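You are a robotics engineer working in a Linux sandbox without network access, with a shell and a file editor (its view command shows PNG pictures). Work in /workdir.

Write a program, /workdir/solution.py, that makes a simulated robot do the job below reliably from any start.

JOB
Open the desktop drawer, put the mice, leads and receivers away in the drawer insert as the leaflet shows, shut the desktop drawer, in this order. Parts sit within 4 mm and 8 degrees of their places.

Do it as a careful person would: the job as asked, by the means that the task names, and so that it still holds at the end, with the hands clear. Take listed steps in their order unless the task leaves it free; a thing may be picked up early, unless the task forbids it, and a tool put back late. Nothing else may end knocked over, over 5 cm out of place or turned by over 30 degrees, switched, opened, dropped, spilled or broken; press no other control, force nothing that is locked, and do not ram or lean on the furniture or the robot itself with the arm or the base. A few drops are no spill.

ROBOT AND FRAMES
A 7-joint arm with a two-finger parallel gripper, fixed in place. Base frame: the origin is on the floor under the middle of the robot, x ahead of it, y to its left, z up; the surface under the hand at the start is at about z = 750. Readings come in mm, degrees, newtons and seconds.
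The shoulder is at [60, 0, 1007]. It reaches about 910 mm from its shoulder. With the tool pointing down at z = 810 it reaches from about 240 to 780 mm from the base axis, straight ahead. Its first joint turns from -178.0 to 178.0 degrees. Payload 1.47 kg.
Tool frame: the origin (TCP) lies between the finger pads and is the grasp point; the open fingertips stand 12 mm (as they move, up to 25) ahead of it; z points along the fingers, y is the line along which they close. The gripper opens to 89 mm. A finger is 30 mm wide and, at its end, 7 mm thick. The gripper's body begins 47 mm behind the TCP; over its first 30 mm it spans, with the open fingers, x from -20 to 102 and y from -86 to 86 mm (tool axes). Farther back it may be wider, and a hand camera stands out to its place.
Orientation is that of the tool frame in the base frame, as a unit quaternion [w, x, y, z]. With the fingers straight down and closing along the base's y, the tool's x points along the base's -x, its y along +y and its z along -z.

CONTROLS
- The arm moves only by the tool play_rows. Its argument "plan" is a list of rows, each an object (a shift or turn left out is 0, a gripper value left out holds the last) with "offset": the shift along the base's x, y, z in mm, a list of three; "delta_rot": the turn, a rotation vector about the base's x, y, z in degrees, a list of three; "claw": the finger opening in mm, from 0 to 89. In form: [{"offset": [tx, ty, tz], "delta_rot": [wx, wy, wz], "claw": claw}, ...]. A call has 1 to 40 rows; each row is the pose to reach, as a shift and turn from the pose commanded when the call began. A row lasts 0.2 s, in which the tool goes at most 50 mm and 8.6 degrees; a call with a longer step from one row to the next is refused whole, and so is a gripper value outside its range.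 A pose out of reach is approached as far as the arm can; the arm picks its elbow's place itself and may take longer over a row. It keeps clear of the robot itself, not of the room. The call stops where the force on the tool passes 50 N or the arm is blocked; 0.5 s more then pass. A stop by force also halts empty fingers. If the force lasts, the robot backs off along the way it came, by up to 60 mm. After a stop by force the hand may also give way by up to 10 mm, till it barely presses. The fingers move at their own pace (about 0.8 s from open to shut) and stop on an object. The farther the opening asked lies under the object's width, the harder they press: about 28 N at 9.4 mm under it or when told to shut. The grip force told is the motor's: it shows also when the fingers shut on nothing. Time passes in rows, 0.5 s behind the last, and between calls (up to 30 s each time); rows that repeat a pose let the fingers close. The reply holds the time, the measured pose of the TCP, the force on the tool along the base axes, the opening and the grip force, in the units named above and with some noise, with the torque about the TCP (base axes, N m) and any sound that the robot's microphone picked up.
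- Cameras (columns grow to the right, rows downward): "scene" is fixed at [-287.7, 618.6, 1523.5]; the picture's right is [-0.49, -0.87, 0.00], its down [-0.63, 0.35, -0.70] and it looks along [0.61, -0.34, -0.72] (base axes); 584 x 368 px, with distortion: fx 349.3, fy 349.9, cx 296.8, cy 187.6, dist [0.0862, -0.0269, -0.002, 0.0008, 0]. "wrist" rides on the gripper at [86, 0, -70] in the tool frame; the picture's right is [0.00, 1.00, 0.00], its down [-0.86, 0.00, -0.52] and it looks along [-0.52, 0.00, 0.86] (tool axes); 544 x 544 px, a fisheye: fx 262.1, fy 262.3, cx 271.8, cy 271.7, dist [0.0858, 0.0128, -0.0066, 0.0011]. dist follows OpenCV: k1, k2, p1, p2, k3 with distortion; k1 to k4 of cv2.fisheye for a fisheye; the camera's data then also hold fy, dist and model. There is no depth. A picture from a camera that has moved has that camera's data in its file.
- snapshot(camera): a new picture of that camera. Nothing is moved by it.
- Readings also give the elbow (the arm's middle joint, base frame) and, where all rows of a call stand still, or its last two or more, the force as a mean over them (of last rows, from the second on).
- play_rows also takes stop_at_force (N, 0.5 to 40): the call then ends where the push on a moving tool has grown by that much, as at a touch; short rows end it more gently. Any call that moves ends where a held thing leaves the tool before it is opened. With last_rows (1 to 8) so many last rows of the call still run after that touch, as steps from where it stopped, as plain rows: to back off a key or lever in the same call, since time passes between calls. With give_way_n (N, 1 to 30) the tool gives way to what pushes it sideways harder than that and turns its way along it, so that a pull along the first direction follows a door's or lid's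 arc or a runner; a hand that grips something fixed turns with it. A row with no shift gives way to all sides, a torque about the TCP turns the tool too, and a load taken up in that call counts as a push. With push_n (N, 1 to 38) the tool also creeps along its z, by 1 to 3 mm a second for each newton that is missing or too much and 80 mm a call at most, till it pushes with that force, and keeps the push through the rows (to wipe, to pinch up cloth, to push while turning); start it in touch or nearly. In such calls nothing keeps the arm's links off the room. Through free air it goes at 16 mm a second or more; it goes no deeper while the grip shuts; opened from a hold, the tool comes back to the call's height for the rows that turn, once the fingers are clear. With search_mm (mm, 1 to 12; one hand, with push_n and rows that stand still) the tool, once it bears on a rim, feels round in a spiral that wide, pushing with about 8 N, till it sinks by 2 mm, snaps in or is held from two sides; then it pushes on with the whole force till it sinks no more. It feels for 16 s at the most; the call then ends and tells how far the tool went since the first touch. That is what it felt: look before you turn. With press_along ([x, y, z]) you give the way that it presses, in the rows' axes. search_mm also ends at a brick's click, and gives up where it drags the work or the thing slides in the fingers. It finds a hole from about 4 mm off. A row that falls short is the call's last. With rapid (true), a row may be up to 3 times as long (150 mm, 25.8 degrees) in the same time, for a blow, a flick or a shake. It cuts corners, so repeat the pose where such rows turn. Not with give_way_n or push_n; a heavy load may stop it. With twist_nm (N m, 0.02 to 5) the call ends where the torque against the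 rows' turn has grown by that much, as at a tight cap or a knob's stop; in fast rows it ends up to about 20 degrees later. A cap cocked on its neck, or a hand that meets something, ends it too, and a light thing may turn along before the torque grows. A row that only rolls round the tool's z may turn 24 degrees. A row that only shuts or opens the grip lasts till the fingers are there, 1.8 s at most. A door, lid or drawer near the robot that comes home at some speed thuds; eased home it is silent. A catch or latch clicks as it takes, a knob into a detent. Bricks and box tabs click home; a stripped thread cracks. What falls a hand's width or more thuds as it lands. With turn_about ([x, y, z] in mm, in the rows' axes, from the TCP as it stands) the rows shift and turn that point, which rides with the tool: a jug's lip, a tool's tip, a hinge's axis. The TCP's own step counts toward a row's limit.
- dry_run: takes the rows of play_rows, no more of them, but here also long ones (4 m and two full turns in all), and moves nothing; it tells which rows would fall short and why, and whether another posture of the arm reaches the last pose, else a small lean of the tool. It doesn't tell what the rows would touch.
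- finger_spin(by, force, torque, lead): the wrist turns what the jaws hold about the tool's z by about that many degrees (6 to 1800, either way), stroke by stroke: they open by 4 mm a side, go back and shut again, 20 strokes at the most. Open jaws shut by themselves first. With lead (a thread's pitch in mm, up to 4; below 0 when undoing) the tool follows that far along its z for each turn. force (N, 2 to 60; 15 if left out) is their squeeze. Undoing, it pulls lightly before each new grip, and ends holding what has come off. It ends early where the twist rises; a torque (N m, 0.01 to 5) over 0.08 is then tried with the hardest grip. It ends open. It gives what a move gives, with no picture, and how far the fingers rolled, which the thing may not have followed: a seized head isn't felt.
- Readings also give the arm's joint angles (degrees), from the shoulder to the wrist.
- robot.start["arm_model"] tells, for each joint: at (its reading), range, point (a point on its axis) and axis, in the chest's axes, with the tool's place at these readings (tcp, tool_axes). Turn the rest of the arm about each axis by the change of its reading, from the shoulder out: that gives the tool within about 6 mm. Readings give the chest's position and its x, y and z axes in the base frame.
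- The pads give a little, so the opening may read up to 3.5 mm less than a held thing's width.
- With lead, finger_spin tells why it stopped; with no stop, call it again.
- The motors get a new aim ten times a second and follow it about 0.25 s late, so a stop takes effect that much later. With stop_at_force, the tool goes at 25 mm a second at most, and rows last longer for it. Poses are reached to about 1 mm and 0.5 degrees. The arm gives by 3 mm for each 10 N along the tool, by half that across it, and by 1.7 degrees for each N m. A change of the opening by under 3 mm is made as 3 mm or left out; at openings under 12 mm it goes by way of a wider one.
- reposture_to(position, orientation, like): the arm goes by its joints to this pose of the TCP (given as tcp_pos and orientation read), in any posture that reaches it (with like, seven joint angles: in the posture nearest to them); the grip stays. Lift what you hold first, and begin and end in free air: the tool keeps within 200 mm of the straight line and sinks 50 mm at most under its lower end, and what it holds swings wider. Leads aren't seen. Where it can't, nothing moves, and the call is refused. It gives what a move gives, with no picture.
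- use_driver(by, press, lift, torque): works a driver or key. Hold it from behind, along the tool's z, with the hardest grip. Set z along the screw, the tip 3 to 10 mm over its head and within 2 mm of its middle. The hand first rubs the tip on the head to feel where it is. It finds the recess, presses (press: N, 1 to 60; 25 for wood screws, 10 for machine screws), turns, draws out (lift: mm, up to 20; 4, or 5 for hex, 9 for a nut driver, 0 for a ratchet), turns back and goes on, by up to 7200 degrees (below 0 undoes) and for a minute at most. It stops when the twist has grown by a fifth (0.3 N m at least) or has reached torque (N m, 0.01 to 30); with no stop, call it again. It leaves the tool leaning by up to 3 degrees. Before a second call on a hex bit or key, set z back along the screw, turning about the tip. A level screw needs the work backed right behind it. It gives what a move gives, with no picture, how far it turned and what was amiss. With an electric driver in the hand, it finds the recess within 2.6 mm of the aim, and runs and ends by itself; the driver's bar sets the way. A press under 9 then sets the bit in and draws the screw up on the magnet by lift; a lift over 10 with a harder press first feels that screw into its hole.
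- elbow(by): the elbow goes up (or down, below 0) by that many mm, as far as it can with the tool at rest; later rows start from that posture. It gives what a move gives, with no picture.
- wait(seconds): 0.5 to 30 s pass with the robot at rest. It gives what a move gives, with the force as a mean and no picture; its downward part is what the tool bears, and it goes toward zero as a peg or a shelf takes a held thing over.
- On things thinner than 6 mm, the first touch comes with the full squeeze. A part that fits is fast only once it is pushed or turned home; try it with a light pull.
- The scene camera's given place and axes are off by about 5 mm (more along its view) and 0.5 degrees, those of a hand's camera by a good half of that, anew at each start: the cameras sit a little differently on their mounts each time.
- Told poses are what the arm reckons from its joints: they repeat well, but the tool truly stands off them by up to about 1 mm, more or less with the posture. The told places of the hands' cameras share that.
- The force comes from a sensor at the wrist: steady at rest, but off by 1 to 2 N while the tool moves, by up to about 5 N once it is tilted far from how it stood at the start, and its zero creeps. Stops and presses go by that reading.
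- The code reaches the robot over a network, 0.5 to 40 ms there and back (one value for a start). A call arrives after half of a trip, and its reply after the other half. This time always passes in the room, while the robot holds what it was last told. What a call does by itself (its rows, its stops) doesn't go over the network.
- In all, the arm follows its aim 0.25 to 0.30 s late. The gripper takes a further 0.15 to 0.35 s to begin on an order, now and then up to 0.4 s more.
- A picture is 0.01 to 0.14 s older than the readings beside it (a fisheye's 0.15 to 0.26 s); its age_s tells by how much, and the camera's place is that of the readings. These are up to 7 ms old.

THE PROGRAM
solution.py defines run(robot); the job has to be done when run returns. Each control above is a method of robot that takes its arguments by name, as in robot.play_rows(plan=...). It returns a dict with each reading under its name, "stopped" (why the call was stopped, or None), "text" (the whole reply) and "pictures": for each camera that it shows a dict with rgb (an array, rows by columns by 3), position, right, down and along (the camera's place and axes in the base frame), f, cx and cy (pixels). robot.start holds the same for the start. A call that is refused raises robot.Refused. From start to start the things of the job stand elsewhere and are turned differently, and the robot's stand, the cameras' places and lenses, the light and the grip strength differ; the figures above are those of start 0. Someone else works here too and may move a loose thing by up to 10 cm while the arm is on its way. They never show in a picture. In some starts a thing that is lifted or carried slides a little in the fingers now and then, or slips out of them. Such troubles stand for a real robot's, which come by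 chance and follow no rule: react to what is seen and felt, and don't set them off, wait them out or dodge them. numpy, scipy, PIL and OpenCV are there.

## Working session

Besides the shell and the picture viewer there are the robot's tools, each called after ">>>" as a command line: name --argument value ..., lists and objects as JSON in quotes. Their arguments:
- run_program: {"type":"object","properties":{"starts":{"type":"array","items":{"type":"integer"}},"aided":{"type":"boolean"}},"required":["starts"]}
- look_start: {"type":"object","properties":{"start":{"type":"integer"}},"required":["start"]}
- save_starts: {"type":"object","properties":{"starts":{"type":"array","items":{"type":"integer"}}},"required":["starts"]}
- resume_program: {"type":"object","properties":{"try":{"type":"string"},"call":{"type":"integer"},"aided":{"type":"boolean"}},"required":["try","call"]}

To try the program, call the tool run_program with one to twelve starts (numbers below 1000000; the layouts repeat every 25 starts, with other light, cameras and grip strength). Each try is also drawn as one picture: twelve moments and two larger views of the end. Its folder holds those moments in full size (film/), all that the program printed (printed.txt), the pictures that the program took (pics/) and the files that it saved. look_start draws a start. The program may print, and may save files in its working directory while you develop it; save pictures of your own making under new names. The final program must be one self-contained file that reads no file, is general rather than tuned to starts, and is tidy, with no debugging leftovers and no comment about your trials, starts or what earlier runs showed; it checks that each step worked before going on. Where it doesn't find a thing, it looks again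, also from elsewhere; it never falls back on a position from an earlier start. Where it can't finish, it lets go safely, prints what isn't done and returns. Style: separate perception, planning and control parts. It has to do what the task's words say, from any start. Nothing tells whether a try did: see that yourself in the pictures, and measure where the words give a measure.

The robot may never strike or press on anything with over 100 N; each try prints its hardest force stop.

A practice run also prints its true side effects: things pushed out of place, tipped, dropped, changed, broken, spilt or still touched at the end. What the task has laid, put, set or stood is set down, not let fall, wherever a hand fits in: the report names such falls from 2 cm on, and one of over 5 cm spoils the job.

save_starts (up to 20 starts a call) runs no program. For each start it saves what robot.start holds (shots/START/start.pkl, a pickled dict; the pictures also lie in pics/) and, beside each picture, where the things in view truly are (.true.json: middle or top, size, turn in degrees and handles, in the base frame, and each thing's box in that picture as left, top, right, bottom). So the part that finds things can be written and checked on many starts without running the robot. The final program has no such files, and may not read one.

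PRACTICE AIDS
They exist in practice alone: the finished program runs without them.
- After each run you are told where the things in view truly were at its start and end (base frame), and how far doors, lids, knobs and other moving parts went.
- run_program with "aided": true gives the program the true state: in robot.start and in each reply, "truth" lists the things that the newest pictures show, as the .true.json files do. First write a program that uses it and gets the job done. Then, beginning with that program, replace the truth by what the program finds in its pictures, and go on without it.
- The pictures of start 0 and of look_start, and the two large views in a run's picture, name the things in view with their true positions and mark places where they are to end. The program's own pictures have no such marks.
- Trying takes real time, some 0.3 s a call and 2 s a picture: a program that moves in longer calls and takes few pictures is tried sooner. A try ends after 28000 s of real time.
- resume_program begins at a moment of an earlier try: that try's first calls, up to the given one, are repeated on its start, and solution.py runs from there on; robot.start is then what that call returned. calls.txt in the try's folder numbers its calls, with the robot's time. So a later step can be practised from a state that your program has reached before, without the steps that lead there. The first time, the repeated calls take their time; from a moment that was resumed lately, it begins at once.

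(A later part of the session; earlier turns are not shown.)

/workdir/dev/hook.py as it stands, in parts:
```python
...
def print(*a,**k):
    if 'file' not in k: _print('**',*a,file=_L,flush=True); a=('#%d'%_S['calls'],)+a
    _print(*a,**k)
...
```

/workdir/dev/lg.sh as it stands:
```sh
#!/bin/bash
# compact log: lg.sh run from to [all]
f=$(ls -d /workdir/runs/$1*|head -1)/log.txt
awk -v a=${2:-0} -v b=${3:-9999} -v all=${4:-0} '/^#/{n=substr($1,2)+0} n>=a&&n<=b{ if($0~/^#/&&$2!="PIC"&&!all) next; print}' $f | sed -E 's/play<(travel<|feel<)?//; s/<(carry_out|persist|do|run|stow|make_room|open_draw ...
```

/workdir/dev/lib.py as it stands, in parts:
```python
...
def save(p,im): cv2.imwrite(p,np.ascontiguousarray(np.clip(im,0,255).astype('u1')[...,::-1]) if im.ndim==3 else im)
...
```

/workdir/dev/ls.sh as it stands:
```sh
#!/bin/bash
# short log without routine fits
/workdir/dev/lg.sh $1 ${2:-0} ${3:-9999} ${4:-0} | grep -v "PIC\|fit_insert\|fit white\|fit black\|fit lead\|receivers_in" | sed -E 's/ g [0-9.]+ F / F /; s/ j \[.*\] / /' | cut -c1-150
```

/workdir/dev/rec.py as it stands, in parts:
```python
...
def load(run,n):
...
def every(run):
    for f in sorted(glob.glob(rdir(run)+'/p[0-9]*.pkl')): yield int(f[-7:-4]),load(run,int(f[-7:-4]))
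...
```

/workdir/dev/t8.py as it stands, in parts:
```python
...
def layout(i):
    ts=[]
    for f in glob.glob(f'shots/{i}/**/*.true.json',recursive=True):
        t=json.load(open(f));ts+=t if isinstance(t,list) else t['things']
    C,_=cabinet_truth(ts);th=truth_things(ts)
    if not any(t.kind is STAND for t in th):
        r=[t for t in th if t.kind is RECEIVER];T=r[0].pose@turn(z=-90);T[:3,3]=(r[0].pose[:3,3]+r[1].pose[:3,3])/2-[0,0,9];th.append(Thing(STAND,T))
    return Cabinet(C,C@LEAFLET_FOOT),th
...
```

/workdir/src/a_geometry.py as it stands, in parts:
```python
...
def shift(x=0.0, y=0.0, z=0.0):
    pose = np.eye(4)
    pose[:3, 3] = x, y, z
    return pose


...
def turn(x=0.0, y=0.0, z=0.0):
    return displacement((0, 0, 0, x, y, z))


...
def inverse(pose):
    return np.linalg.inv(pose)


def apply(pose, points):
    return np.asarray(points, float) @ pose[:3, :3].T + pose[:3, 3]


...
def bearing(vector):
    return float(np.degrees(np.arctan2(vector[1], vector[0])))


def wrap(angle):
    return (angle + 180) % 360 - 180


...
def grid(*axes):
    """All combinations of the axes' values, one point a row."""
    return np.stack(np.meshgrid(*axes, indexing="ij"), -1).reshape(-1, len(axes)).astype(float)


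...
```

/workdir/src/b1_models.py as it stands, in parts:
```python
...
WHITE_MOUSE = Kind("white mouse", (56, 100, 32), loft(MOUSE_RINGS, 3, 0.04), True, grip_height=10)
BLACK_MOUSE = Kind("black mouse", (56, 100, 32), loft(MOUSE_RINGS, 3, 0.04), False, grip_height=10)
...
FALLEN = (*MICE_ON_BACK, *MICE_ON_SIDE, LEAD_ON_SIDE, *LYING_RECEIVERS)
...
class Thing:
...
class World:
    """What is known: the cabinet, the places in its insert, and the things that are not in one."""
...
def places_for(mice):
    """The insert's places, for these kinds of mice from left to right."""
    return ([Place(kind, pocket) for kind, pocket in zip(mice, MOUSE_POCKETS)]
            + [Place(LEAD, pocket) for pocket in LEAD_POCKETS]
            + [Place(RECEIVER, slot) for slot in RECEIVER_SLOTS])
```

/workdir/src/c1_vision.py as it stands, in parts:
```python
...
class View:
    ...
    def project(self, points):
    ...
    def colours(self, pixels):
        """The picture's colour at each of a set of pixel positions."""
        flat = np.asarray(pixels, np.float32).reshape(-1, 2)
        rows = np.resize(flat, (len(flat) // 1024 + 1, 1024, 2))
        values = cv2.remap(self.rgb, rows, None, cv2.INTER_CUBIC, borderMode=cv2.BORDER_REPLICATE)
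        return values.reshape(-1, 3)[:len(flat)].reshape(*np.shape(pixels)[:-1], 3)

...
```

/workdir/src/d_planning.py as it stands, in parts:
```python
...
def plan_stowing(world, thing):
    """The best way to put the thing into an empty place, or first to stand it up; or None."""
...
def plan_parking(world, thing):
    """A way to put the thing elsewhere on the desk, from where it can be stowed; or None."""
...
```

```bash
cd /workdir && cat > dev/t19.py <<'E'
from t8 import *
class Bare:
    def shows_bare(s,p): return np.ones(len(p),bool)
for i in (0,7,9,16):
  cab,th=layout(i);cab.opened=165.
  for kind in FALLEN:
    out=[]
    for (x,y) in ((0,-260),(-350,-150),(350,-150),(-200,-240),(200,-240)):
      o=''
      for yaw in (0,90,180,270):
        t=Thing(kind,cab.pose@shift(x,y)@turn(z=yaw));W=World(cab,places_for([WHITE_MOUSE]*2+[BLACK_MOUSE]*2),[t],[Bare()])
        o+='Y' if plan_stowing(W,t) else ('p' if plan_parking(W,t) else '-')
      out.append(o)
    print(i,kind.name,kind.rotation,out,flush=True)
E
(time timeout 500 python dev/t19.py) 2>&1 | cut -c1-200 & (cd dev; timeout 500 python t17.py 2>&1 | cut -c1-120); wait
```

```text
024 3s white mouse 180 [ 20. -37.  40.] white tra [-0.  0. -1.] tilt 169 168
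024 3s white mouse 180 [-127.  -64.   33.] white tra [-0.  1. -1.] tilt 180 179
024 3s black mouse 90 [ 64. -92.  50.] black tra [ 0. -3. -2.] tilt 95 94
024 1s lead 0 [175. -93.  35.] tied lead [ 0. -0. -0.] tilt 0 180
024 2s lead 0 [   2. -130.   66.] tied lead [ 1. -1. -1.] tilt 65 63
025 flat white mouse 180 [ 126. -247.   16.] white tra [1. 1. 0.] tilt 180 177
025 flat lead 90 [  25. -223.   13.] tied lead [1. 1. 0.] tilt 90 90
025 5s black mouse 0 [  60. -116.   48.] black tra [ 2. -2. -2.] tilt 19 18
025 2s lead 0 [-53. -99.  31.] tied lead [ 1. -0. -1.] tilt 9 171
025 stray receiver 69.28 [ 186. -186.    8.] white rec [-0.  0.  0.] tilt 90 90
025 stray receiver 0 [-200. -113.   31.] white rec [ 0. -1.  0.] tilt 90 90
029 flat white mouse 180 [-113. -237.   16.] white tra [-0.  2.  0.] tilt 180 176
029 flat lead 0 [ 213. -225.    8.] tied lead [1. 0. 0.] tilt 0 180
029 2s lead 0 [-134. -125.   80.] tied lead [0. 0. 1.] tilt 40 40
029 stray receiver 0 [-179. -119.   31.] white rec [1. 1. 0.] tilt 90 90
0 white mouse (0, 180, 0) ['pppp', 'pppp', 'pppp', 'pppp', 'pppp']
0 black mouse (0, 180, 0) ['pppp', 'pppp', 'pppp', 'pppp', 'pppp']
0 white mouse (0, 90, 0) ['pppp', 'pYpp', 'pYYp', 'YYpp', 'pYYp']
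0 black mouse (0, 90, 0) ['pppp', 'pYpp', 'pYYp', 'YYpp', 'pYYp']
0 lead (0, 90, 0) ['pppp', 'pYpp', 'pYpp', 'YYpp', 'pYYp']
0 receiver (-90, 0, 0) ['pppp', 'pppp', 'pppp', 'pYpY', 'pYpY']
0 receiver (-69.28, 69.28, 69.28) ['pYpY', 'pppp', 'pppp', 'pYpY', 'pYpY']
7 white mouse (0, 180, 0) ['pppp', 'pppp', 'pppp', 'pppp', 'pppp']
7 black mouse (0, 180, 0) ['pppp', 'pppp', 'pppp', 'pppp', 'pppp']
7 white mouse (0, 90, 0) ['pYpp', 'YYpY', 'pYpp', 'YYpp', 'YYYp']
7 black mouse (0, 90, 0) ['pYpp', 'YYpY', 'pYpp', 'YYpp', 'YYYp']
7 lead (0, 90, 0) ['pppp', 'YYpp', 'pYpp', 'YYpp', 'pYYp']
7 receiver (-90, 0, 0) ['pppp', 'pppp', 'pppp', 'pYpY', 'pYpY']
7 receiver (-69.28, 69.28, 69.28) ['pYpY', 'pppp', 'pppp', 'pYpY', 'pYpY']
9 white mouse (0, 180, 0) ['pppp', 'pppp', 'pppp', 'pppp', 'pppp']
9 black mouse (0, 180, 0) ['pppp', 'pppp', 'pppp', 'pppp', 'pppp']
9 white mouse (0, 90, 0) ['pppp', 'YYpp', 'pYpp', 'YYpp', 'pYYp']
9 black mouse (0, 90, 0) ['pppp', 'YYpp', 'pYpp', 'YYpp', 'pYYp']
9 lead (0, 90, 0) ['pppp', 'pYpp', 'pYpp', 'YYpp', 'pYYp']
9 receiver (-90, 0, 0) ['pppp', 'pppp', 'pppp', 'pppY', 'pYpY']
9 receiver (-69.28, 69.28, 69.28) ['pYpY', 'pppp', 'pppp', 'pppY', 'pYpY']
16 white mouse (0, 180, 0) ['pppp', 'pppp', 'pppp', 'pppp', 'pppp']
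16 black mouse (0, 180, 0) ['pppp', 'pppp', 'pppp', 'pppp', 'pppp']
16 white mouse (0, 90, 0) ['pppp', 'pYpp', 'pYYp', 'YYYp', 'pYYp']
16 black mouse (0, 90, 0) ['pppp', 'pYpp', 'pYYp', 'YYYp', 'pYYp']
16 lead (0, 90, 0) ['pppp', 'pYpp', 'pYYp', 'YYpp', 'pYYp']
16 receiver (-90, 0, 0) ['pppp', 'pppp', 'pppp', 'pYpY', 'pYpY']
16 receiver (-69.28, 69.28, 69.28) ['pYpY', 'pppp', 'pppp', 'pYpY', 'pYpY']

real	7m19.041s
user	7m16.297s
sys	0m0.093s
```

>>> run_program --starts '[117,118,120,121,123,124]' --aided true

```text
start 117: the program ran to its end; ended at 589 s after 304 calls; force stops 0; side effects: none; picture: runs/031_start117/film.png
truly, at the start (base frame, mm): desktop drawer middle [567.0, 454.0, 780.0], slid to 0.0 (shut 0.0, open 165.0); white travel mouse middle [322.0, 353.0, 766.0], turned -164.0 degrees; white travel mouse middle [281.0, 575.0, 766.0], turned 169.0 degrees; black travel mouse middle [559.0, 64.0, 766.0], turned 13.0 degrees; black travel mouse middle [590.0, 227.0, 766.0], turned -148.0 degrees; tied lead middle [460.0, 210.0, 758.0], turned 60.0 degrees; white receiver middle [145.0, 376.0, 775.0], turned -32.0 degrees; tied lead middle [505.0, 330.0, 758.0], turned 12.0 degrees; white receiver middle [183.0, 353.0, 775.0], turned -32.0 degrees
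truly, at the end (base frame, mm): desktop drawer middle [567.0, 454.0, 780.0], slid to 0.0 (shut 0.0, open 165.0); leaflet middle [625.0, 482.0, 971.0], turned -46.0 degrees; receiver stand middle [164.0, 365.0, 760.0], turned -32.0 degrees
truly, parts that move: desktop drawer slides from 0 (shut) to 165 (open) mm: 0 at the start, 0 to 165 on the way, 0 at the end
#21 Looking again, as the white mouse is no longer where it was.
#304 Everything is put away and the drawer is shut.
calls 304 pics 56 cpu 50 wall 789

start 118: the program ran to its end; ended at 503 s after 269 calls; force stops 0; side effects: none; picture: runs/031_start118/film.png
truly, at the start (base frame, mm): desktop drawer middle [490.0, -462.0, 780.0], slid to 0.0 (shut 0.0, open 165.0); white travel mouse middle [649.0, 34.0, 766.0], turned -138.0 degrees; white travel mouse middle [391.0, -255.0, 766.0], turned 50.0 degrees; black travel mouse middle [116.0, -372.0, 766.0], turned -175.0 degrees; black travel mouse middle [99.0, -648.0, 766.0], turned 81.0 degrees; tied lead middle [230.0, -448.0, 758.0], turned -142.0 degrees; white receiver middle [416.0, -94.0, 775.0], turned -123.0 degrees; tied lead middle [311.0, -384.0, 758.0], turned 139.0 degrees; white receiver middle [391.0, -131.0, 775.0], turned -123.0 degrees
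truly, at the end (base frame, mm): desktop drawer middle [490.0, -462.0, 780.0], slid to -0.0 (shut 0.0, open 165.0); leaflet middle [547.0, -496.0, 971.0], turned -135.0 degrees; receiver stand middle [403.0, -113.0, 760.0], turned -123.0 degrees
truly, parts that move: desktop drawer slides from 0 (shut) to 165 (open) mm: 0 at the start, 0 to 165 on the way, -0 at the end
#47 Looking again, as the thing slipped out of the fingers.
#269 Everything is put away and the drawer is shut.
calls 269 pics 51 cpu 46 wall 740

start 120: the program ran to its end; ended at 658 s after 343 calls; force stops 0; side effects: none; picture: runs/031_start120/film.png
truly, at the start (base frame, mm): desktop drawer middle [497.0, 525.0, 780.0], slid to 0.0 (shut 0.0, open 165.0); white travel mouse middle [17.0, 518.0, 766.0], turned -70.0 degrees; white travel mouse middle [149.0, 693.0, 766.0], turned -113.0 degrees; black travel mouse middle [581.0, 13.0, 766.0], turned -75.0 degrees; black travel mouse middle [765.0, 198.0, 766.0], turned 139.0 degrees; tied lead middle [441.0, 327.0, 758.0], turned 92.0 degrees; white receiver middle [164.0, 527.0, 775.0], turned -55.0 degrees; tied lead middle [578.0, 266.0, 758.0], turned 13.0 degrees; white receiver middle [189.0, 491.0, 775.0], turned -55.0 degrees
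truly, at the end (base frame, mm): desktop drawer middle [497.0, 525.0, 780.0], slid to 0.0 (shut 0.0, open 165.0); leaflet middle [523.0, 577.0, 971.0], turned -45.0 degrees; receiver stand middle [176.0, 510.0, 760.0], turned -55.0 degrees
truly, parts that move: desktop drawer slides from 0 (shut) to 165 (open) mm: 0 at the start, 0 to 165 on the way, 0 at the end; large binder clip handle turns from 0 (shut) to 32 (open) degrees: -0 at the start, -0 to -0 on the way, -0 at the end
#39 Looking again, as the hand has met something.
#63 Looking again, as the thing slipped out of the fingers.
#343 Everything is put away and the drawer is shut.
calls 343 pics 64 cpu 60 wall 942

start 121: the program ran to its end; ended at 919 s after 443 calls; force stops 0; side effects: none; picture: runs/031_start121/film.png
truly, at the start (base frame, mm): desktop drawer middle [426.0, 596.0, 780.0], slid to 0.0 (shut 0.0, open 165.0); white travel mouse middle [163.0, 645.0, 766.0], turned 6.0 degrees; white travel mouse middle [230.0, 424.0, 766.0], turned -87.0 degrees; black travel mouse middle [498.0, 305.0, 766.0], turned 173.0 degrees; black travel mouse middle [567.0, 14.0, 766.0], turned -98.0 degrees; tied lead middle [687.0, 235.0, 758.0], turned -7.0 degrees; white receiver middle [-4.0, 571.0, 775.0], turned -64.0 degrees; tied lead middle [307.0, 235.0, 758.0], turned 177.0 degrees; white receiver middle [16.0, 532.0, 775.0], turned -64.0 degrees; receiver stand middle [6.0, 552.0, 760.0], turned -64.0 degrees
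truly, at the end (base frame, mm): desktop drawer middle [426.0, 596.0, 780.0], slid to -0.0 (shut 0.0, open 165.0); leaflet middle [469.0, 639.0, 971.0], turned -45.0 degrees; receiver stand middle [6.0, 551.0, 760.0], turned -64.0 degrees
truly, parts that move: desktop drawer slides from 0 (shut) to 165 (open) mm: 0 at the start, 0 to 165 on the way, -0 at the end; large binder clip handle turns from 0 (shut) to 32 (open) degrees: -0 at the start, -0 to -0 on the way, -0 at the end
#104 Looking again, as the thing slipped out of the fingers.
#205 Looking again, as the thing slipped out of the fingers.
#314 Looking again, as the thing slipped out of the fingers.
#443 Everything is put away and the drawer is shut.
calls 443 pics 92 cpu 144 wall 1334

start 123: the program ran to its end; ended at 904 s after 424 calls; force stops 0; side effects: none; picture: runs/031_start123/film.png
truly, at the start (base frame, mm): desktop drawer middle [567.0, 454.0, 780.0], slid to 0.0 (shut 0.0, open 165.0); white travel mouse middle [63.0, 520.0, 766.0], turned 63.0 degrees; white travel mouse middle [279.0, 524.0, 766.0], turned 102.0 degrees; black travel mouse middle [680.0, -72.0, 766.0], turned -62.0 degrees; black travel mouse middle [535.0, 229.0, 766.0], turned -132.0 degrees; tied lead middle [424.0, 352.0, 758.0], turned 39.0 degrees; white receiver middle [173.0, 320.0, 775.0], turned -20.0 degrees; tied lead middle [519.0, 30.0, 758.0], turned 13.0 degrees; white receiver middle [215.0, 304.0, 775.0], turned -20.0 degrees; receiver stand middle [194.0, 312.0, 760.0], turned -20.0 degrees; leaflet middle [601.0, 504.0, 971.0], turned -44.0 degrees
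truly, at the end (base frame, mm): desktop drawer middle [567.0, 454.0, 780.0], slid to -0.0 (shut 0.0, open 165.0); leaflet middle [601.0, 504.0, 971.0], turned -44.0 degrees; receiver stand middle [188.0, 306.0, 760.0], turned -40.0 degrees
truly, parts that move: desktop drawer slides from 0 (shut) to 165 (open) mm: 0 at the start, 0 to 165 on the way, -0 at the end
#99 Looking again, as the thing slipped out of the fingers.
#237 Looking again, as the thing slipped out of the fingers.
#272 Looking again, as the hand has met something.
#424 Everything is put away and the drawer is shut.
calls 424 pics 90 cpu 163 wall 1236

start 124: the program ran to its end; ended at 566 s after 296 calls; force stops 0; side effects: none; picture: runs/031_start124/film.png
truly, at the start (base frame, mm): desktop drawer middle [567.0, 525.0, 780.0], slid to 0.0 (shut 0.0, open 165.0); white travel mouse middle [191.0, 712.0, 766.0], turned -137.0 degrees; white travel mouse middle [176.0, 553.0, 766.0], turned 23.0 degrees; black travel mouse middle [647.0, 27.0, 766.0], turned -171.0 degrees; black travel mouse middle [383.0, 257.0, 766.0], turned 145.0 degrees; tied lead middle [421.0, 437.0, 758.0], turned -98.0 degrees; white receiver middle [119.0, 459.0, 775.0], turned -59.0 degrees; tied lead middle [529.0, 316.0, 758.0], turned -74.0 degrees; white receiver middle [142.0, 421.0, 775.0], turned -59.0 degrees; receiver stand middle [131.0, 440.0, 760.0], turned -59.0 degrees; leaflet middle [608.0, 571.0, 971.0], turned -46.0 degrees
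truly, at the end (base frame, mm): desktop drawer middle [567.0, 525.0, 780.0], slid to 0.0 (shut 0.0, open 165.0); leaflet middle [608.0, 571.0, 971.0], turned -46.0 degrees; receiver stand middle [130.0, 440.0, 760.0], turned -59.0 degrees
truly, parts that move: desktop drawer slides from 0 (shut) to 165 (open) mm: 0 at the start, 0 to 165 on the way, 0 at the end
#183 Looking again, as the thing slipped out of the fingers.
#296 Everything is put away and the drawer is shut.
calls 296 pics 55 cpu 46 wall 841
```

```bash
cd /workdir; python dev/ver.py 031 | cut -c1-220; dev/ls.sh 031_start123 225 330; echo; dev/ls.sh 031_start120 25 45 1
```

```text
031_start117 ins w 0.9 z0.0 0° | w 2.0 z0.0 0° | b 1.6 z0.0 0° | b 2.6 z0.0 0° | l 0.6 z0.0 0° | l 1.5 z0.0 0° | r 0.2 z-0.5 0° | r 0.2 z-0.5 0°
031_start118 ins w 0.6 z0.0 0° | w 0.7 z0.0 0° | b 1.7 z0.0 0° | b 0.9 z0.0 0° | l 0.7 z0.0 0° | l 1.5 z0.0 0° | r 0.2 z-0.5 0° | r 0.9 z-0.5 0°
031_start120 ins w 1.5 z0.0 0° | w 1.1 z0.0 0° | b 1.3 z0.0 0° | b 0.9 z0.0 0° | l 1.5 z0.0 0° | l 1.5 z0.0 -1° | r 0.2 z-0.5 -1° | r 0.2 z-0.5 0°
031_start121 ins w 2.5 z0.0 0° | w 0.7 z0.0 0° | b 1.1 z0.0 0° | b 0.9 z0.0 0° | l 0.8 z0.0 0° | l 0.6 z0.0 -180° | r 0.2 z-0.5 0° | r 0.2 z-0.5 0°
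031_start123 ins w 0.6 z0.0 0° | w 1.1 z0.0 0° | b 0.3 z0.0 0° | b 0.9 z0.0 0° | l 1.5 z0.0 0° | l 1.5 z0.0 -1° | r 0.9 z-0.5 179° | r 1.1 z-0.5 0°
031_start124 ins w 0.6 z0.0 0° | w 2.6 z0.0 0° | b 1.7 z0.0 0° | b 0.9 z0.0 0° | l 1.5 z0.0 0° | l 0.7 z0.0 0° | r 0.9 z-0.5 -1° | r 0.9 z-0.5 0°
== TRANSFER receiver [-144.1 -296.7 -155.4] -> [198. -119.5 180. ] place az-90 lean0 cost 3.7
 fit receiver stand 0.84 seen 1.00 change [0.2 0.6 0.1] err [0.1 0.2 0. 0. 0. -0.1]
 fit receiver 0.94 seen 1.00 change [0.1 -0.3 0.3] err [-0.4 0.5 0.5 0. 0. 0.3]
** Looking again, as the thing slipped out of the fingers.
 find_things ['receiver stand[195. 310.]']
 find_strays []
 find_strays []
 find_things ['receiver stand[195. 311.]']
 find_strays []
 find_strays []
 find_things []
== TRANSFER receiver [-183.9 -315.2 -155.6] -> [198. -119.5 180. ] place az-90 lean0 cost 3.7
 fit receiver stand 0.78 seen 1.00 change [0.1 0.9 -0. ] err [0.5 0. 0. 0. 0. -0.3]
 fit receiver 0.92 seen 1.00 change [-0.1 -0.6 0.7] err [0.6 -0.2 0.5 0. 0. 0.4]
** Looking again, as the hand has met something.
 find_things ['receiver stand[195. 311.]']
 find_strays []
 find_strays []
 find_things ['receiver stand[195. 311.]']
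 find_strays ['receiver6[178. 308. 770.]']
== TRANSFER receiver6 [-173.9 -319.7 113.9] -> [-340. -320. 0.] desk az90 lean0 cost 9.4
 find_things ['receiver stand[189. 305.]']
 find_strays ['receiver[74. 431. 750.]']
 find_strays []

#25 t50 move<take 5 [177.3 508.3 822.3] e[0.3 -0.1 -0.6] w 39.9 F [-0.1, 0.0, -1.2] 
#26 t52 follow_route<go<put_on_desk 5 [147.5 484.6 822.8] e[-0. -0.5 -0.1] w 39.9 F [0.1, -0.1, -1.0] 
#27 t54 move<follow_route<go<put_on_desk 5 [147.6 484.7 822.8] e[0.1 -0.4 -0.1] w 39.9 F [0.0, 0.0, -1.0] 
#28 t56 put_on_desk 7 [147.5 485.6 789.8] e[-0. 0.5 -0.1] w 39.9 F [0.0, -0.1, -0.8] 
#29 t58 put_on_desk 18 [147.8 485.6 778.1] e[0.3 0.5 15.2] w 39.9 F [0.0, 0.3, 0.0] TOUCH 11
#30 t60 open_to<let_go<put_on_desk 3 [147.8 485.6 778.1] e[0. 0. 0.] w 53.5 F [-0.2, 0.0, 0.0] 
#31 t62 move<let_go<put_on_desk 6 [147.3 484.8 832.8] e[-0.5 -0.8 -0.3] w 53.5 F [-0.2, 0.0, 0.0] 
== TRANSFER lead [240.1 -67.1 58. ] -> [340. -65. 0.] desk az90 lean10 cost 1.7
#32 t64 open_to<reach_for 3 [147.3 484.8 832.5] e[-0.4 -0.6 -0.5] w 39.5 F [-0.1, 0.0, -0.1] 
#33 t69 follow_route<go<reach_for 21 [578.9 260.8 838.7] e[0.1 -0. -0.4] w 39.5 F [-0.1, 0.0, 0.1] 
#34 t71 move<follow_route<go<reach_for 5 [578.6 261.2 838.9] e[-0.2 0.4 -0.2] w 39.5 F [0.0, 0.0, 0.1] 
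#36 t72 move<reach_for 5 [578.6 261.1 838.9] e[-0.3 0.2 -0.2] w 39.5 F [-0.1, 0.2, 0.2] 
#37 t76 take 11 [579.7 261.7 792.5] e[0.8 0.8 8.4] w 39.5 F [-0.7, -0.1, 2.4] TOUCH 11
#38 t77 open_to<free_hand 3 [579. 260.5 791.9] e[-0.7 -1.2 -0.6] w 49.7 F [-0.6, -0.1, 1.0] 
#39 t80 creep<free_hand 11 [578.9 260.4 847.3] e[-0.7 -1.1 -0.1] w 49.7 F [-0.1, 0.0, 0.3] 
** Looking again, as the hand has met something.
#40 t84 follow_route<go<views_from<survey 16 [560.9 135.5 1039.6] e[-0.9 -0.3 -0.4] w 49.7 F [-0.2, 0.2, 0.2] 
#41 t85 move<follow_route<go<views_from 5 [561. 135.6 1039.5] e[-0.8 -0.2 -0.5] w 49.7 F [-0.3, 0.1, 0.2] 
#42 t87 open_to<views_from<survey<survey 3 [561. 135.6 1039.5] e[-0.6 -0.1 -0.4] w 88.5 F [-0.1, 0.0, 0.2] 
#44 t90 follow_route<go<views_from<survey 12 [320.8 347. 1039.6] e[-0.2 -0.5 -0.4] w 88.5 F [-0.1, 0.3, 0.3] 
#45 t92 move<follow_route<go<views_from 5 [320.7 347.1 1039.6] e[-0.3 -0.4 -0.4] w 88.5 F [0.0, 0.3, 0.4] 
```

```bash
cd /workdir && cat dev/ver.py; dev/ls.sh 031_start121 95 400 | grep -v "feel_in\|fit_held\|fit rec" | cut -c1-160; dev/lg.sh 031_start123 290 424 | grep -v "fit_insert\|fit white\|fit black\|fit lead\|receivers_in" | cut -c1-140
```

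```text
# ver.py run...: true errors of the parts at the last drawer check (aided runs)
from rec import *
for run in sys.argv[1:]:
  for d in sorted(glob.glob('/workdir/runs/%s*'%run)):
    fs=sorted(glob.glob(d+'/p[0-9]*.pkl')); last=[]
    for f in fs[::-1]:
        r=pickle.load(open(f,'rb'))
        if 'check_drawer' in r['who']: last.append(r)
        if len(last)==2: break
    T={}
    for r in last:
        for t in r['truth'] or []: T[(t['name'],tuple(np.round(t['centre'],-1)))]=t
    dr=[t for t in T.values() if t['name']=='desktop drawer']
    cab=Cabinet(*last[0]['state']['cab']); out=[]
    ins=[t for t in T.values() if 'insert' in t['name']]
    I=cab.insert
    if ins: I=shift(*ins[0]['centre'][:2],777)@turn(z=bearing(I[:3,0])+(wrap(ins[0]['yaw']-bearing(I[:3,0]))+45)%90-45)
    for p in places_for([WHITE_MOUSE]*2+[BLACK_MOUSE]*2):
        P=I@p.local@shift(z=p.kind.size[2]/2)
        c=[t for t in T.values() if NM.get(t['name']) is p.kind]
        if not c: out.append('none');continue
        t=min(c,key=lambda t:np.linalg.norm(t['centre']-P[:3,3])); e=apply(inverse(P),t['centre']); a=wrap(t['yaw']-bearing(P[:3,0]))
        out.append('%s %.1f z%.1f %.0f°'%(p.kind.name[0],np.hypot(*e[:2]),e[2],a))
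    print(os.path.basename(d),'ins' if ins else 'est',' | '.join(out))
** Looking again, as the thing slipped out of the fingers.
 find_things ['lead[307. 236.]', 'lead[686. 236.]', 'white mouse[149. 404.]', 'white mouse[-70. 640.]', 'black mouse[568. 15.]', 'black mouse[571. 233
== TRANSFER white mouse [-382.1 -260.7 -1.5] -> [-126. -77.6 -0. ] place az-90 lean0 cost 1.2
== TRANSFER white mouse [-58. -273.8 -0.3] -> [-42. -77.5 0. ] place az90 lean10 cost 3.2
== TRANSFER black mouse [511.6 -253.3 -53.9] -> [126. -77.6 -0. ] place az90 lean10 cost 1.7
== TRANSFER black mouse [359.5 -97.7 0.1] -> [42. -78.4 -0. ] place az90 lean10 cost 3.2
== TRANSFER lead [170.9 -282. -137.8] -> [-198. -57. 0.] place az-90 lean0 cost 2.3
** Looking again, as the thing slipped out of the fingers.
 find_things ['lead[687. 236.]', 'receiver stand[6. 551.]']
 find_things ['lead[686. 236.]', 'receiver stand[6. 551.]']
 find_things ['lead[163. 362.]', 'lead[683. 237.]']
== TRANSFER lead [439.2 -13.6 37.7] -> [-198. -56.3 0. ] place az-90 lean0 cost 2.3
== TRANSFER lead4 [-20.9 -293.5 110.3] -> [-40. -290. -0.] desk az90 lean0 cost 0.0
 find_things ['receiver stand[5. 552.]']
 find_things ['receiver stand[5. 551.]', 'receiver stand[156. 362.]']
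 find_things ['lead[152. 377.]']
== TRANSFER lead4 [-39.2 -289.9 0. ] -> [-30. -289.9 0. ] desk az90 lean0 cost 10.0
** Looking again, as the thing slipped out of the fingers.
 find_things ['receiver stand[6. 552.]']
 find_things ['receiver stand[6. 552.]']
 find_things ['lead[170. 359.]']
== TRANSFER lead4 [-13.5 -290.6 2. ] -> [-4.3 -290.3 1.9] desk az90 lean0 cost 10.0
 find_things ['lead[163. 364.]', 'receiver stand[6. 552.]']
== TRANSFER lead [-22.5 -291.6 1.7] -> [198. -55.5 -0. ] place az90 lean10 cost 3.2
== TRANSFER receiver [-244.8 -276.9 161.7] -> [-198. -120.9 180. ] place az-90 lean0 cost 3.7
#290 PIC 64 views_from<survey<survey
#294 PIC 65 views_from<survey<survey
#297 PIC 66 views_from<survey<survey
#300 PIC 67 views_from<survey<survey
 find_things ['receiver stand[195. 311.]']
 find_strays ['receiver6[178. 308. 770.]']
== TRANSFER receiver6 [-173.9 -319.7 113.9] -> [-340. -320. 0.] desk az90 lean0 cost 9.4
#320 PIC 68 views_from<check_drawer<survey<survey
#323 PIC 69 views_from<check_drawer<survey<survey
#325 PIC 70 views_from<survey<survey
#327 PIC 71 views_from<survey<survey
#329 PIC 72 views_from<survey<survey
 find_things ['receiver stand[189. 305.]']
 find_strays ['receiver[74. 431. 750.]']
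 find_strays []
#333 PIC 73 views_from<survey<survey
#336 PIC 74 views_from<survey<survey
#339 PIC 75 views_from<survey<survey
#342 PIC 76 views_from<survey<survey
 find_things ['receiver stand[189. 306.]']
 find_strays ['receiver[74. 432. 750.]', 'receiver6[63. 436. 750.]']
== TRANSFER receiver [-334.6 -305.5 91. ] -> [198. -119.5 180. ] place az-90 lean-10 cost 5.8
#347 PIC 77 look_at<reach_for_next
 fit receiver6 0.90 seen 0.28 change [-0.6 -1.4 -1.1] 
 fit receiver 0.92 seen 1.00 change [-0.9 0.1 -0.6] err [-0.7 0.8 0.5 0. 0. -0.2]
#355 PIC 78 put_into_next
 fit_held receiver change [0.2 0.4 -0. 0.3 0.1 0. ] prior err [0.2 1.1 -0.5 0. 0. 0.1] post err [0. 0.8 -0.6 0. 0. 0.1]
 feel_in receiver True probes 1 at [-0. 0.2 0. ]
#360 PIC 79 wrist_next
 fit receiver 0.88 seen 1.00 change [0. -0.1 0.3] err [-0. 0.5 0.5 0. 0. 0.5]
== TRANSFER receiver6 [-343.6 -310.8 -5.8] -> [-342.8 -302.9 -4.5] desk az-89 lean52 cost 11.5
#364 PIC 80 look_at<reach_for_next
 fit receiver6 0.92 seen 1.00 change [1.8 -1. 6.5] 
#379 PIC 81 views_from<check_drawer<survey<survey
#382 PIC 82 views_from<check_drawer<survey<survey
 fit receiver 0.88 seen 1.00 change [0.2 0.3 0.3] err [0.1 0.9 0.5 0. 0. 0.5]
#385 PIC 83 views_from<survey<survey_next
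#388 PIC 84 views_from<survey<survey_next
#390 PIC 85 views_from<survey<survey_next
 find_things ['receiver stand[189. 305.]']
 find_strays ['receiver[66. 437. 750.]']
== TRANSFER receiver [-342.9 -308.4 84.9] -> [-198. -120.8 0. ] place az90 lean0 cost 1.8
#394 PIC 86 look_at<reach_for_next
 fit receiver 0.91 seen 1.00 change [-1.5 1.3 1.1] err [-0.1 -0.9 0.5 0. 0. 2.2]
#402 PIC 87 put_into_next
 fit_held receiver change [-0.1 -0.6 -0.7 -1.5 -0.1 -0.1] prior err [-0.4 -0.6 0.9 0. 0. 1.5] post err [-0.3 -0.4 0.2 0. 0. 1.4]
 feel_in receiver True probes 1 at [0.6 0.1 0.1]
#407 PIC 88 wrist_next
 fit receiver 0.88 seen 1.00 change [0.2 0.3 -1. ] err [-0.2 0.4 0.5 0. 0. 0.1]
#411 PIC 89 views_from<check_drawer<shut_drawer
#413 PIC 90 views_from<check_drawer<shut_drawer
 fit receiver 0.80 seen 1.00 change [0.9 -0.3 2.2] err [-0.9 1. 0.5 0. 0. 3.3]
 fit receiver 0.78 seen 1.00 change [-0.2 -0.4 -2.2] err [-0.2 0.9 0.5 0. 0. -2.2]
** Everything is put away and the drawer is shut.
```

```bash
cd /workdir/dev && python - <<'E'
from rec import *
prev=None
for n,r in every('031_start121'):
    C=inverse(r['world'].cabinet.pose) if r['state'] else None
    if n<44 or C is None: continue
    L=[(apply(C,t['centre']).round().tolist(),round(wrap(t['yaw']-bearing(r['world'].cabinet.pose[:3,0]))),t['tilt']) for t in r['truth'] or [] if t['name']=='tied lead']
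    if L!=prev: print(n,r['who'][:30],L)
    prev=L
print([t for t in r['truth'] if t['name']=='tied lead'])
E
./lg.sh 031_start121 296 380 1 | grep -v "fit_insert\|fit white\|fit black\|receivers_in\|survey" | sed -E 's/ j \[.*\] / /' | cut -c1-130
```

```text
44 wrist<views_from<survey<survey [([440.0, -14.0, 8.0], 38, 0), ([-21.0, -295.0, 13.0], -159, 90)]
53 wrist<put_into<carry_out<carry [([-197.0, -55.0, 58.0], 0, 0), ([-21.0, -295.0, 13.0], -159, 90)]
54 wrist<carry_out<carry_out<stow [([-198.0, -54.0, 29.0], 0, 0), ([-21.0, -295.0, 13.0], -159, 90)]
56 wrist<views_from<check_drawer< [([-198.0, -54.0, 29.0], 0, 0), ([-40.0, -291.0, 13.0], 170, 90)]
66 wrist<views_from<check_drawer< [([-198.0, -54.0, 29.0], 0, 0), ([-15.0, -293.0, 13.0], -178, 90)]
76 wrist<views_from<check_drawer< [([-198.0, -54.0, 29.0], 0, 0), ([-22.0, -292.0, 8.0], -178, 180)]
83 wrist<put_into<carry_out<carry [([-198.0, -54.0, 29.0], 0, 0), ([198.0, -56.0, 57.0], 180, 179)]
84 wrist<carry_out<carry_out<stow [([-198.0, -55.0, 29.0], 0, 0), ([198.0, -57.0, 29.0], 180, 180)]
87 wrist<carry_out<carry_out<stow [([-198.0, -55.0, 29.0], 0, 0), ([198.0, -56.0, 29.0], 180, 180)]
90 wrist<carry_out<carry_out<stow [([-197.0, -55.0, 29.0], 0, 0), ([198.0, -56.0, 29.0], 180, 180)]
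[{'name': 'tied lead', 'centre': [206.0, 656.0, 779.0], 'size': [26.0, 82.0, 17.0], 'yaw': -45.0, 'tilt': 0, 'foot_top_z': [771.0, 788.0]}, {'name': 'tied lead', 'centre': [485.0, 375.0, 779.0], 'size': [26.0, 82.0, 17.0], 'yaw': 135.0, 'tilt': 180, 'foot_top_z': [771.0, 788.0]}]
#297 t594 move<follow_route<go<views_from 5 [590.3 195.7 970. ] e[-0.5 0.3 0. ] w 88.3 g 0.0 F [-0.3, -1.1, 1.4] 
 find_things ['receiver stand[5. 551.]', 'receiver stand[156. 362.]']
 find_things ['lead[152. 377.]']
== TRANSFER lead4 [-39.2 -289.9 0. ] -> [-30. -289.9 0. ] desk az90 lean0 cost 10.0
#299 t615 open_to<reach_for_next 3 [590.3 195.7 970. ] e[-0.4 0.2 0. ] w 30.7 g 0.0 F [-0.3, -1.1, 1.4] 
#300 t616 keep_elbow_up<go<reach_for_next 0 [590.3 195.7 970. ] e[-0.3 0.2 0. ] w 30.7 g 0.1 F [-0.5, -0.9, 1.3] 
#301 t619 follow_route<go<reach_for 16 [152.5 376.7 890.9] e[0.1 -0.5 -0.1] w 30.7 g 0.0 F [0.3, -0.9, 1.5] 
#302 t621 move<follow_route<go<reach_for 5 [152.7 377.3 845.5] e[0.3 0.1 -0.5] w 30.7 g 0.1 F [0.0, -0.6, 1.5] 
#303 PIC 65 look_at<reach_for_next
 fit lead4 0.61 seen 1.00 change [-0.5 0.8 0.3] 
#304 t623 move<reach_for 5 [152.6 378.7 845.7] e[0. 0.5 -0.3] w 30.7 g 0.0 F [0.0, -0.7, 1.3] 
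#305 t626 take_next 11 [153.1 378. 791.3] e[0.5 -0.2 0.3] w 30.7 g 0.0 F [0.1, -0.6, 1.4] 
#306 t627 shut_on<take_next 3 [153.1 378.1 791.4] e[0.4 -0. 0.3] w 16.6 g 27.7 F [-0.1, -0.5, 1.4] 
#307 t628 creep<take 3 [152.6 378. 806.3] e[0. -0.2 0.3] w 16.6 g 28.0 F [0.2, -0.9, 0.9] 
#308 t630 move<take 5 [152.6 378.2 836.2] e[0. 0. 0.2] w 16.6 g 27.7 F [-0.1, -0.7, 1.1] 
#309 t632 follow_route<go<put_on_desk 9 [138.2 391.5 835.6] e[-0.1 0.3 -0.4] w 16.6 g 28.0 F [-0.4, -0.9, 1.6] 
#310 t634 move<follow_route<go<put_on_desk 5 [138.1 391.4 830.2] e[-0.2 0.2 0.2] w 16.6 g 27.6 F [-0.3, -0.9, 1.6] 
#311 t635 put_on_desk_next 7 [138. 390.8 813.4] e[-0.3 -0.4 16.4] w 5.1 g 0.1 F [-0.4, -1.0, 1.6] stopped in row 4: the held thing
#312 t636 open_to<free_hand 3 [138. 390.9 813.4] e[0. 0.1 0. ] w 15.4 g 0.1 F [-0.3, -1.0, 2.0] 
#313 t639 creep<free_hand 9 [114.9 413.6 845.4] e[-0.4 0.4 0.2] w 15.4 g 0.1 F [-0.1, -0.6, 1.8] 
#314 t642 creep<free_hand 11 [115.6 412.8 900.6] e[0.3 -0.4 0.4] w 15.4 g 0.1 F [-0.2, -1.0, 1.8] 
** Looking again, as the thing slipped out of the fingers.
#315 t645 follow_route<go<views_from<check_drawer 15 [207.7 547.9 940.6] e[-0. 0.3 0.6] w 15.4 g 0.1 F [-0.3, -0.9, 1.3] 
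#316 t647 move<follow_route<go<views_from 5 [207.7 547.8 940.4] e[-0. 0.2 0.4] w 15.4 g 0.1 F [-0.1, -1.0, 1.3] 
#319 t652 follow_route<go<views_from<check_drawer 10 [377.8 378.2 940. ] e[-0.2 -0.3 -0.2] w 89.0 g 0.0 F [-0.3, -1.1, 1.0] 
 fit lead 0.75 seen 1.00 change [-0.1 -0.4 -0.4] err [-0.6 -1.6 0. 0. 0. -0.2]
#323 t658 move<follow_route<go<views_from 5 [491.8 208.8 1040. ] e[0. -0.4 0. ] w 89.0 g 0.0 F [0.1, -0.9, 1.1] 
#327 t663 move<follow_route<go<views_from 5 [250.7 420.6 1039.8] e[0.1 0.1 -0.2] w 89.0 g 0.1 F [0.2, -1.0, 1.1] 
#330 t668 move<follow_route<go<views_from 5 [37.8 659.8 1039.7] e[0.2 -0.4 -0.3] w 89.0 g 0.1 F [0.0, -0.8, 1.2] 
 find_things ['receiver stand[6. 552.]']
#333 t681 move<follow_route<go<views_from 5 [25.1 718.8 970.8] e[0. -0.4 0.8] w 89.0 g 0.2 F [-0.1, -1.0, 1.2] 
#336 t685 move<follow_route<go<views_from 5 [116. 498.3 969.7] e[0. 0.5 -0.3] w 89.0 g 0.1 F [0.1, -1.0, 1.0] 
#342 t693 move<follow_route<go<views_from 5 [590.5 195.4 970.3] e[-0.3 -0. 0.3] w 89.0 g 0.1 F [0.1, -1.1, 1.0] 
 find_things ['receiver stand[6. 552.]']
 find_things ['lead[170. 359.]']
== TRANSFER lead4 [-13.5 -290.6 2. ] -> [-4.3 -290.3 1.9] desk az90 lean0 cost 10.0
#344 t725 open_to<reach_for_next 3 [590.6 196. 970.3] e[-0.1 0.6 0.2] w 31.4 g 0.0 F [-0.2, -1.0, 1.1] 
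#345 t726 keep_elbow_up<go<reach_for_next 0 [590.7 195.7 970.3] e[-0. 0.2 0.2] w 31.4 g 0.1 F [-0.1, -0.8, 1.3] 
#346 t730 follow_route<go<reach_for 15 [170.3 358.3 890.6] e[0.1 -0.3 -0.4] w 31.4 g 0.0 F [0.2, -1.1, 1.0] 
#347 t731 move<follow_route<go<reach_for 5 [170.6 358.6 846.1] e[0.4 -0. 0.1] w 31.4 g 0.1 F [0.1, -0.7, 1.2] 
#348 PIC 75 look_at<reach_for_next
 fit lead4 0.64 seen 1.00 change [-1.1 0. 0.3] 
#349 t733 move<reach_for 5 [169.5 359.5 846.2] e[0.1 0.2 0.2] w 31.4 g 0.0 F [0.1, -0.9, 1.0] 
#350 t736 take_next 12 [169.4 358.9 791.4] e[0. -0.4 0.4] w 31.4 g 0.2 F [0.1, -0.9, 1.2] 
#351 t738 shut_on<take_next 3 [169.4 358.9 791.4] e[0. -0.4 0.3] w 17.3 g 27.5 F [0.3, -0.7, 1.1] 
#352 t739 creep<take 3 [169.5 359.8 806.1] e[0.1 0.5 0.1] w 17.3 g 28.0 F [0.0, -1.1, 0.7] 
#353 t740 move<take 5 [169.4 359.4 836.2] e[0. 0.1 0.2] w 16.6 g 27.9 F [0.1, -0.8, 0.8] 
#354 t743 follow_route<go<put_on_desk 9 [155.7 372.4 835.9] e[0.1 0.3 -0.1] w 16.6 g 28.1 F [-0.4, -1.0, 1.5] 
#355 t744 move<follow_route<go<put_on_desk 5 [155.9 372.3 829.9] e[0.3 0.2 -0.1] w 16.6 g 27.7 F [0.0, -0.8, 1.4] 
#356 t746 put_on_desk_next 7 [155.7 371.7 796.9] e[0.1 -0.4 -0.1] w 16.6 g 28.0 F [-0.4, -1.1, 1.3] 
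#357 t749 put_on_desk_next 18 [155.7 372.2 784. ] e[0.1 0.1 14. ] w 16.6 g 28.3 F [-0.1, -0.7, 2.0] TOUCH 11
#358 t751 open_to<let_go<put_on_desk_next 3 [155.7 372.3 784. ] e[0. 0.1 0. ] w 30.7 g 0.0 F [-0.3, -0.9, 1.6] 
#359 t753 creep<let_go<put_on_desk 9 [132. 394. 816.2] e[-0.2 0.3 0.4] w 30.7 g 0.0 F [-0.2, -0.9, 1.5] 
#360 t755 move<let_go<put_on_desk 6 [132.5 393.5 870.9] e[0.3 -0.2 0. ] w 30.7 g 0.1 F [-0.4, -1.1, 1.5] 
#361 t758 follow_route<go<views_from<check_drawer 15 [208.2 547.3 940.6] e[0.5 -0.3 0.6] w 30.7 g 0.1 F [-0.4, -1.2, 1.2] 
#362 t760 move<follow_route<go<views_from 5 [208. 547.2 940.4] e[0.3 -0.4 0.4] w 30.7 g 0.0 F [-0.4, -1.2, 1.3] 
#365 t764 follow_route<go<views_from<check_drawer 9 [378.1 377.7 940. ] e[0.1 -0.8 -0. ] w 89.0 g 0.1 F [-0.3, -0.9, 0.9] 
#366 t766 move<follow_route<go<views_from 5 [377.9 378.1 940. ] e[-0.1 -0.4 0. ] w 89.0 g 0.1 F [-0.5, -0.9, 0.9] 
 fit lead 0.76 seen 1.00 change [-0.2 -0.2 -0.3] err [-0.7 -1.4 0. 0. 0. -0.1]
#369 t771 move<follow_route<go<views_from 5 [491.5 209.1 1039.5] e[-0.3 -0.1 -0.5] w 89.0 g 0.1 F [-0.3, -0.9, 1.1] 
 find_things ['lead[163. 364.]', 'receiver stand[6. 552.]']
== TRANSFER lead [-22.5 -291.6 1.7] -> [198. -55.5 -0. ] place az90 lean10 cost 3.2
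#375 t788 open_to<reach_for_next 3 [38. 660.4 1040. ] e[0.3 0.2 0. ] w 40.3 g 0.1 F [-0.3, -0.6, 1.2] 
#376 t791 follow_route<go<reach_for 12 [159.8 361.3 884. ] e[-0.3 0.3 -0.1] w 40.3 g 0.1 F [-0.4, -0.8, 1.0] 
#377 t792 move<follow_route<go<reach_for 5 [160.2 360.7 839. ] e[0.1 -0.3 -0.1] w 40.3 g 0.1 F [-0.4, -0.7, 1.1] 
#378 PIC 81 look_at<reach_for_next
 fit lead 0.76 seen 1.00 change [-0.3 -0.7 0.1] err [0.4 0.5 0.5 -0. -0. -180. ]
#379 t794 move<reach_for 5 [160.2 360.7 839.1] e[0.8 0. 0. ] w 40.3 g 0.0 F [-0.6, -0.5, 1.2] 
#380 t797 take_next 12 [158.7 360.5 784.2] e[-0.7 -0.2 0.1] w 40.3 g 0.1 F [-0.1, -0.8, 1.2] 
```

```bash
cd /workdir/dev && python - <<'E'
from rec import *
ims=[]
def rect(v,pose,z=14,s=5,g=.55):
    P=grid(np.arange(-20,20,1/s),np.arange(-48,48,1/s),[z]).reshape(40*s,96*s,3).transpose(1,0,2)[::-1]
    c=v.colours(v.project(apply(pose,P)));return (255*(np.clip(c,0,255)/255)**g).astype('u1')
for n in (52,81,83,84,65,75):
    r=load('031_start121',n);print(n,r['who'])
    ts=[t for t in r['truth'] if t['name']=='tied lead'];t=min(ts,key=lambda t:np.linalg.norm(t['centre']-r['tool'][:3,3]))
    yaw=t['yaw']+(180 if t['tilt']>170 else 0)
    ims.append(rect(r['view'],shift(*t['centre'])@turn(z=yaw),6 if t['tilt']!=90 else 10));print(t['tilt'])
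save('/tmp/o.png',np.hstack(ims))
E
```

```text
52 wrist<check_unmoved<take<carry_out<carry_out<stow_next
0
81 wrist<look_at<reach_for<carry_out<carry_out<stow_next
180
83 wrist<put_into<carry_out<carry_out<stow_next<do
179
84 wrist<carry_out<carry_out<stow_next<do<run
180
65 wrist<look_at<reach_for<carry_out<carry_out<stow_next
90
75 wrist<look_at<reach_for<carry_out<carry_out<stow_next
90
```

View /tmp/o.png

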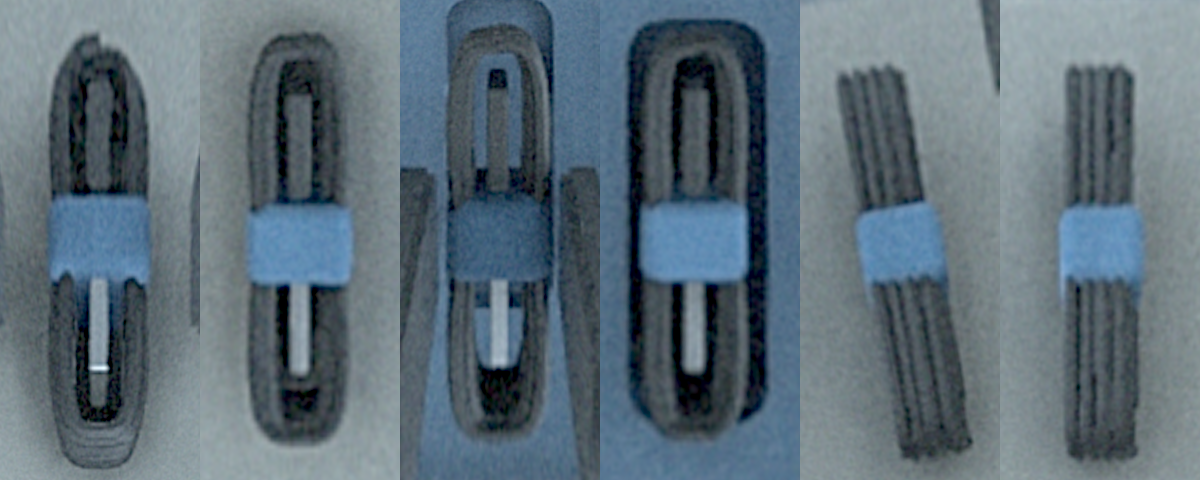

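```bash
cd /workdir/dev && cat > t20.py <<'E'
from rec import *
def rect(v,pose,z=14,s=4,g=.55):
    P=grid(np.arange(-18,18,1/s),np.arange(-48,48,1/s),[z]).reshape(36*s,96*s,3).transpose(1,0,2)[::-1]
    c=v.colours(v.project(apply(pose,P)));c=np.clip(c,0,255)/255
    c=c/np.percentile(c.mean(-1),30)*.2
    return (255*np.clip(c,0,1)**g).astype('u1')
if __name__=='__main__':
  ims=[]
  for run in ('031_start117','031_start118','031_start120','031_start124'):
    k=0
    for n,r in every(run):
      if 'check_unmoved' in r['who']:
        ts=[t for t in r['truth'] if t['name']=='tied lead' and np.linalg.norm(t['centre']-r['tool'][:3,3])<60]
        if ts and k<4:
            t=ts[0];k+=1;P=shift(*t['centre'])@turn(z=t['yaw']);print(run,n,apply(inverse(P),r['view'].eye).round())
            ims.append(rect(r['view'],P,7))
  ims+=[ims[0]*0]*(-len(ims)%8)
  save('/tmp/o.png',np.vstack([np.hstack(ims[i:i+8]) for i in range(0,len(ims),8)]))
E
python t20.py
```

```text
031_start117 15 [  1.  68. 108.]
031_start117 17 [-0. 84. 92.]
031_start117 42 [ -2.  67. 107.]
031_start117 46 [ -0.  67. 108.]
031_start118 9 [ 3. 84. 90.]
031_start118 14 [ 2. 84. 90.]
031_start118 37 [  2.  66. 106.]
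031_start118 41 [  4.  67. 106.]
031_start120 13 [-5. 83. 91.]
031_start120 18 [-3. 84. 91.]
031_start120 20 [  3. -85.  91.]
031_start120 45 [ -2.  65. 107.]
031_start124 7 [ 1. 84. 91.]
031_start124 9 [ 1. 83. 91.]
031_start124 34 [  1.  66. 106.]
031_start124 41 [ -0.  67. 106.]
```

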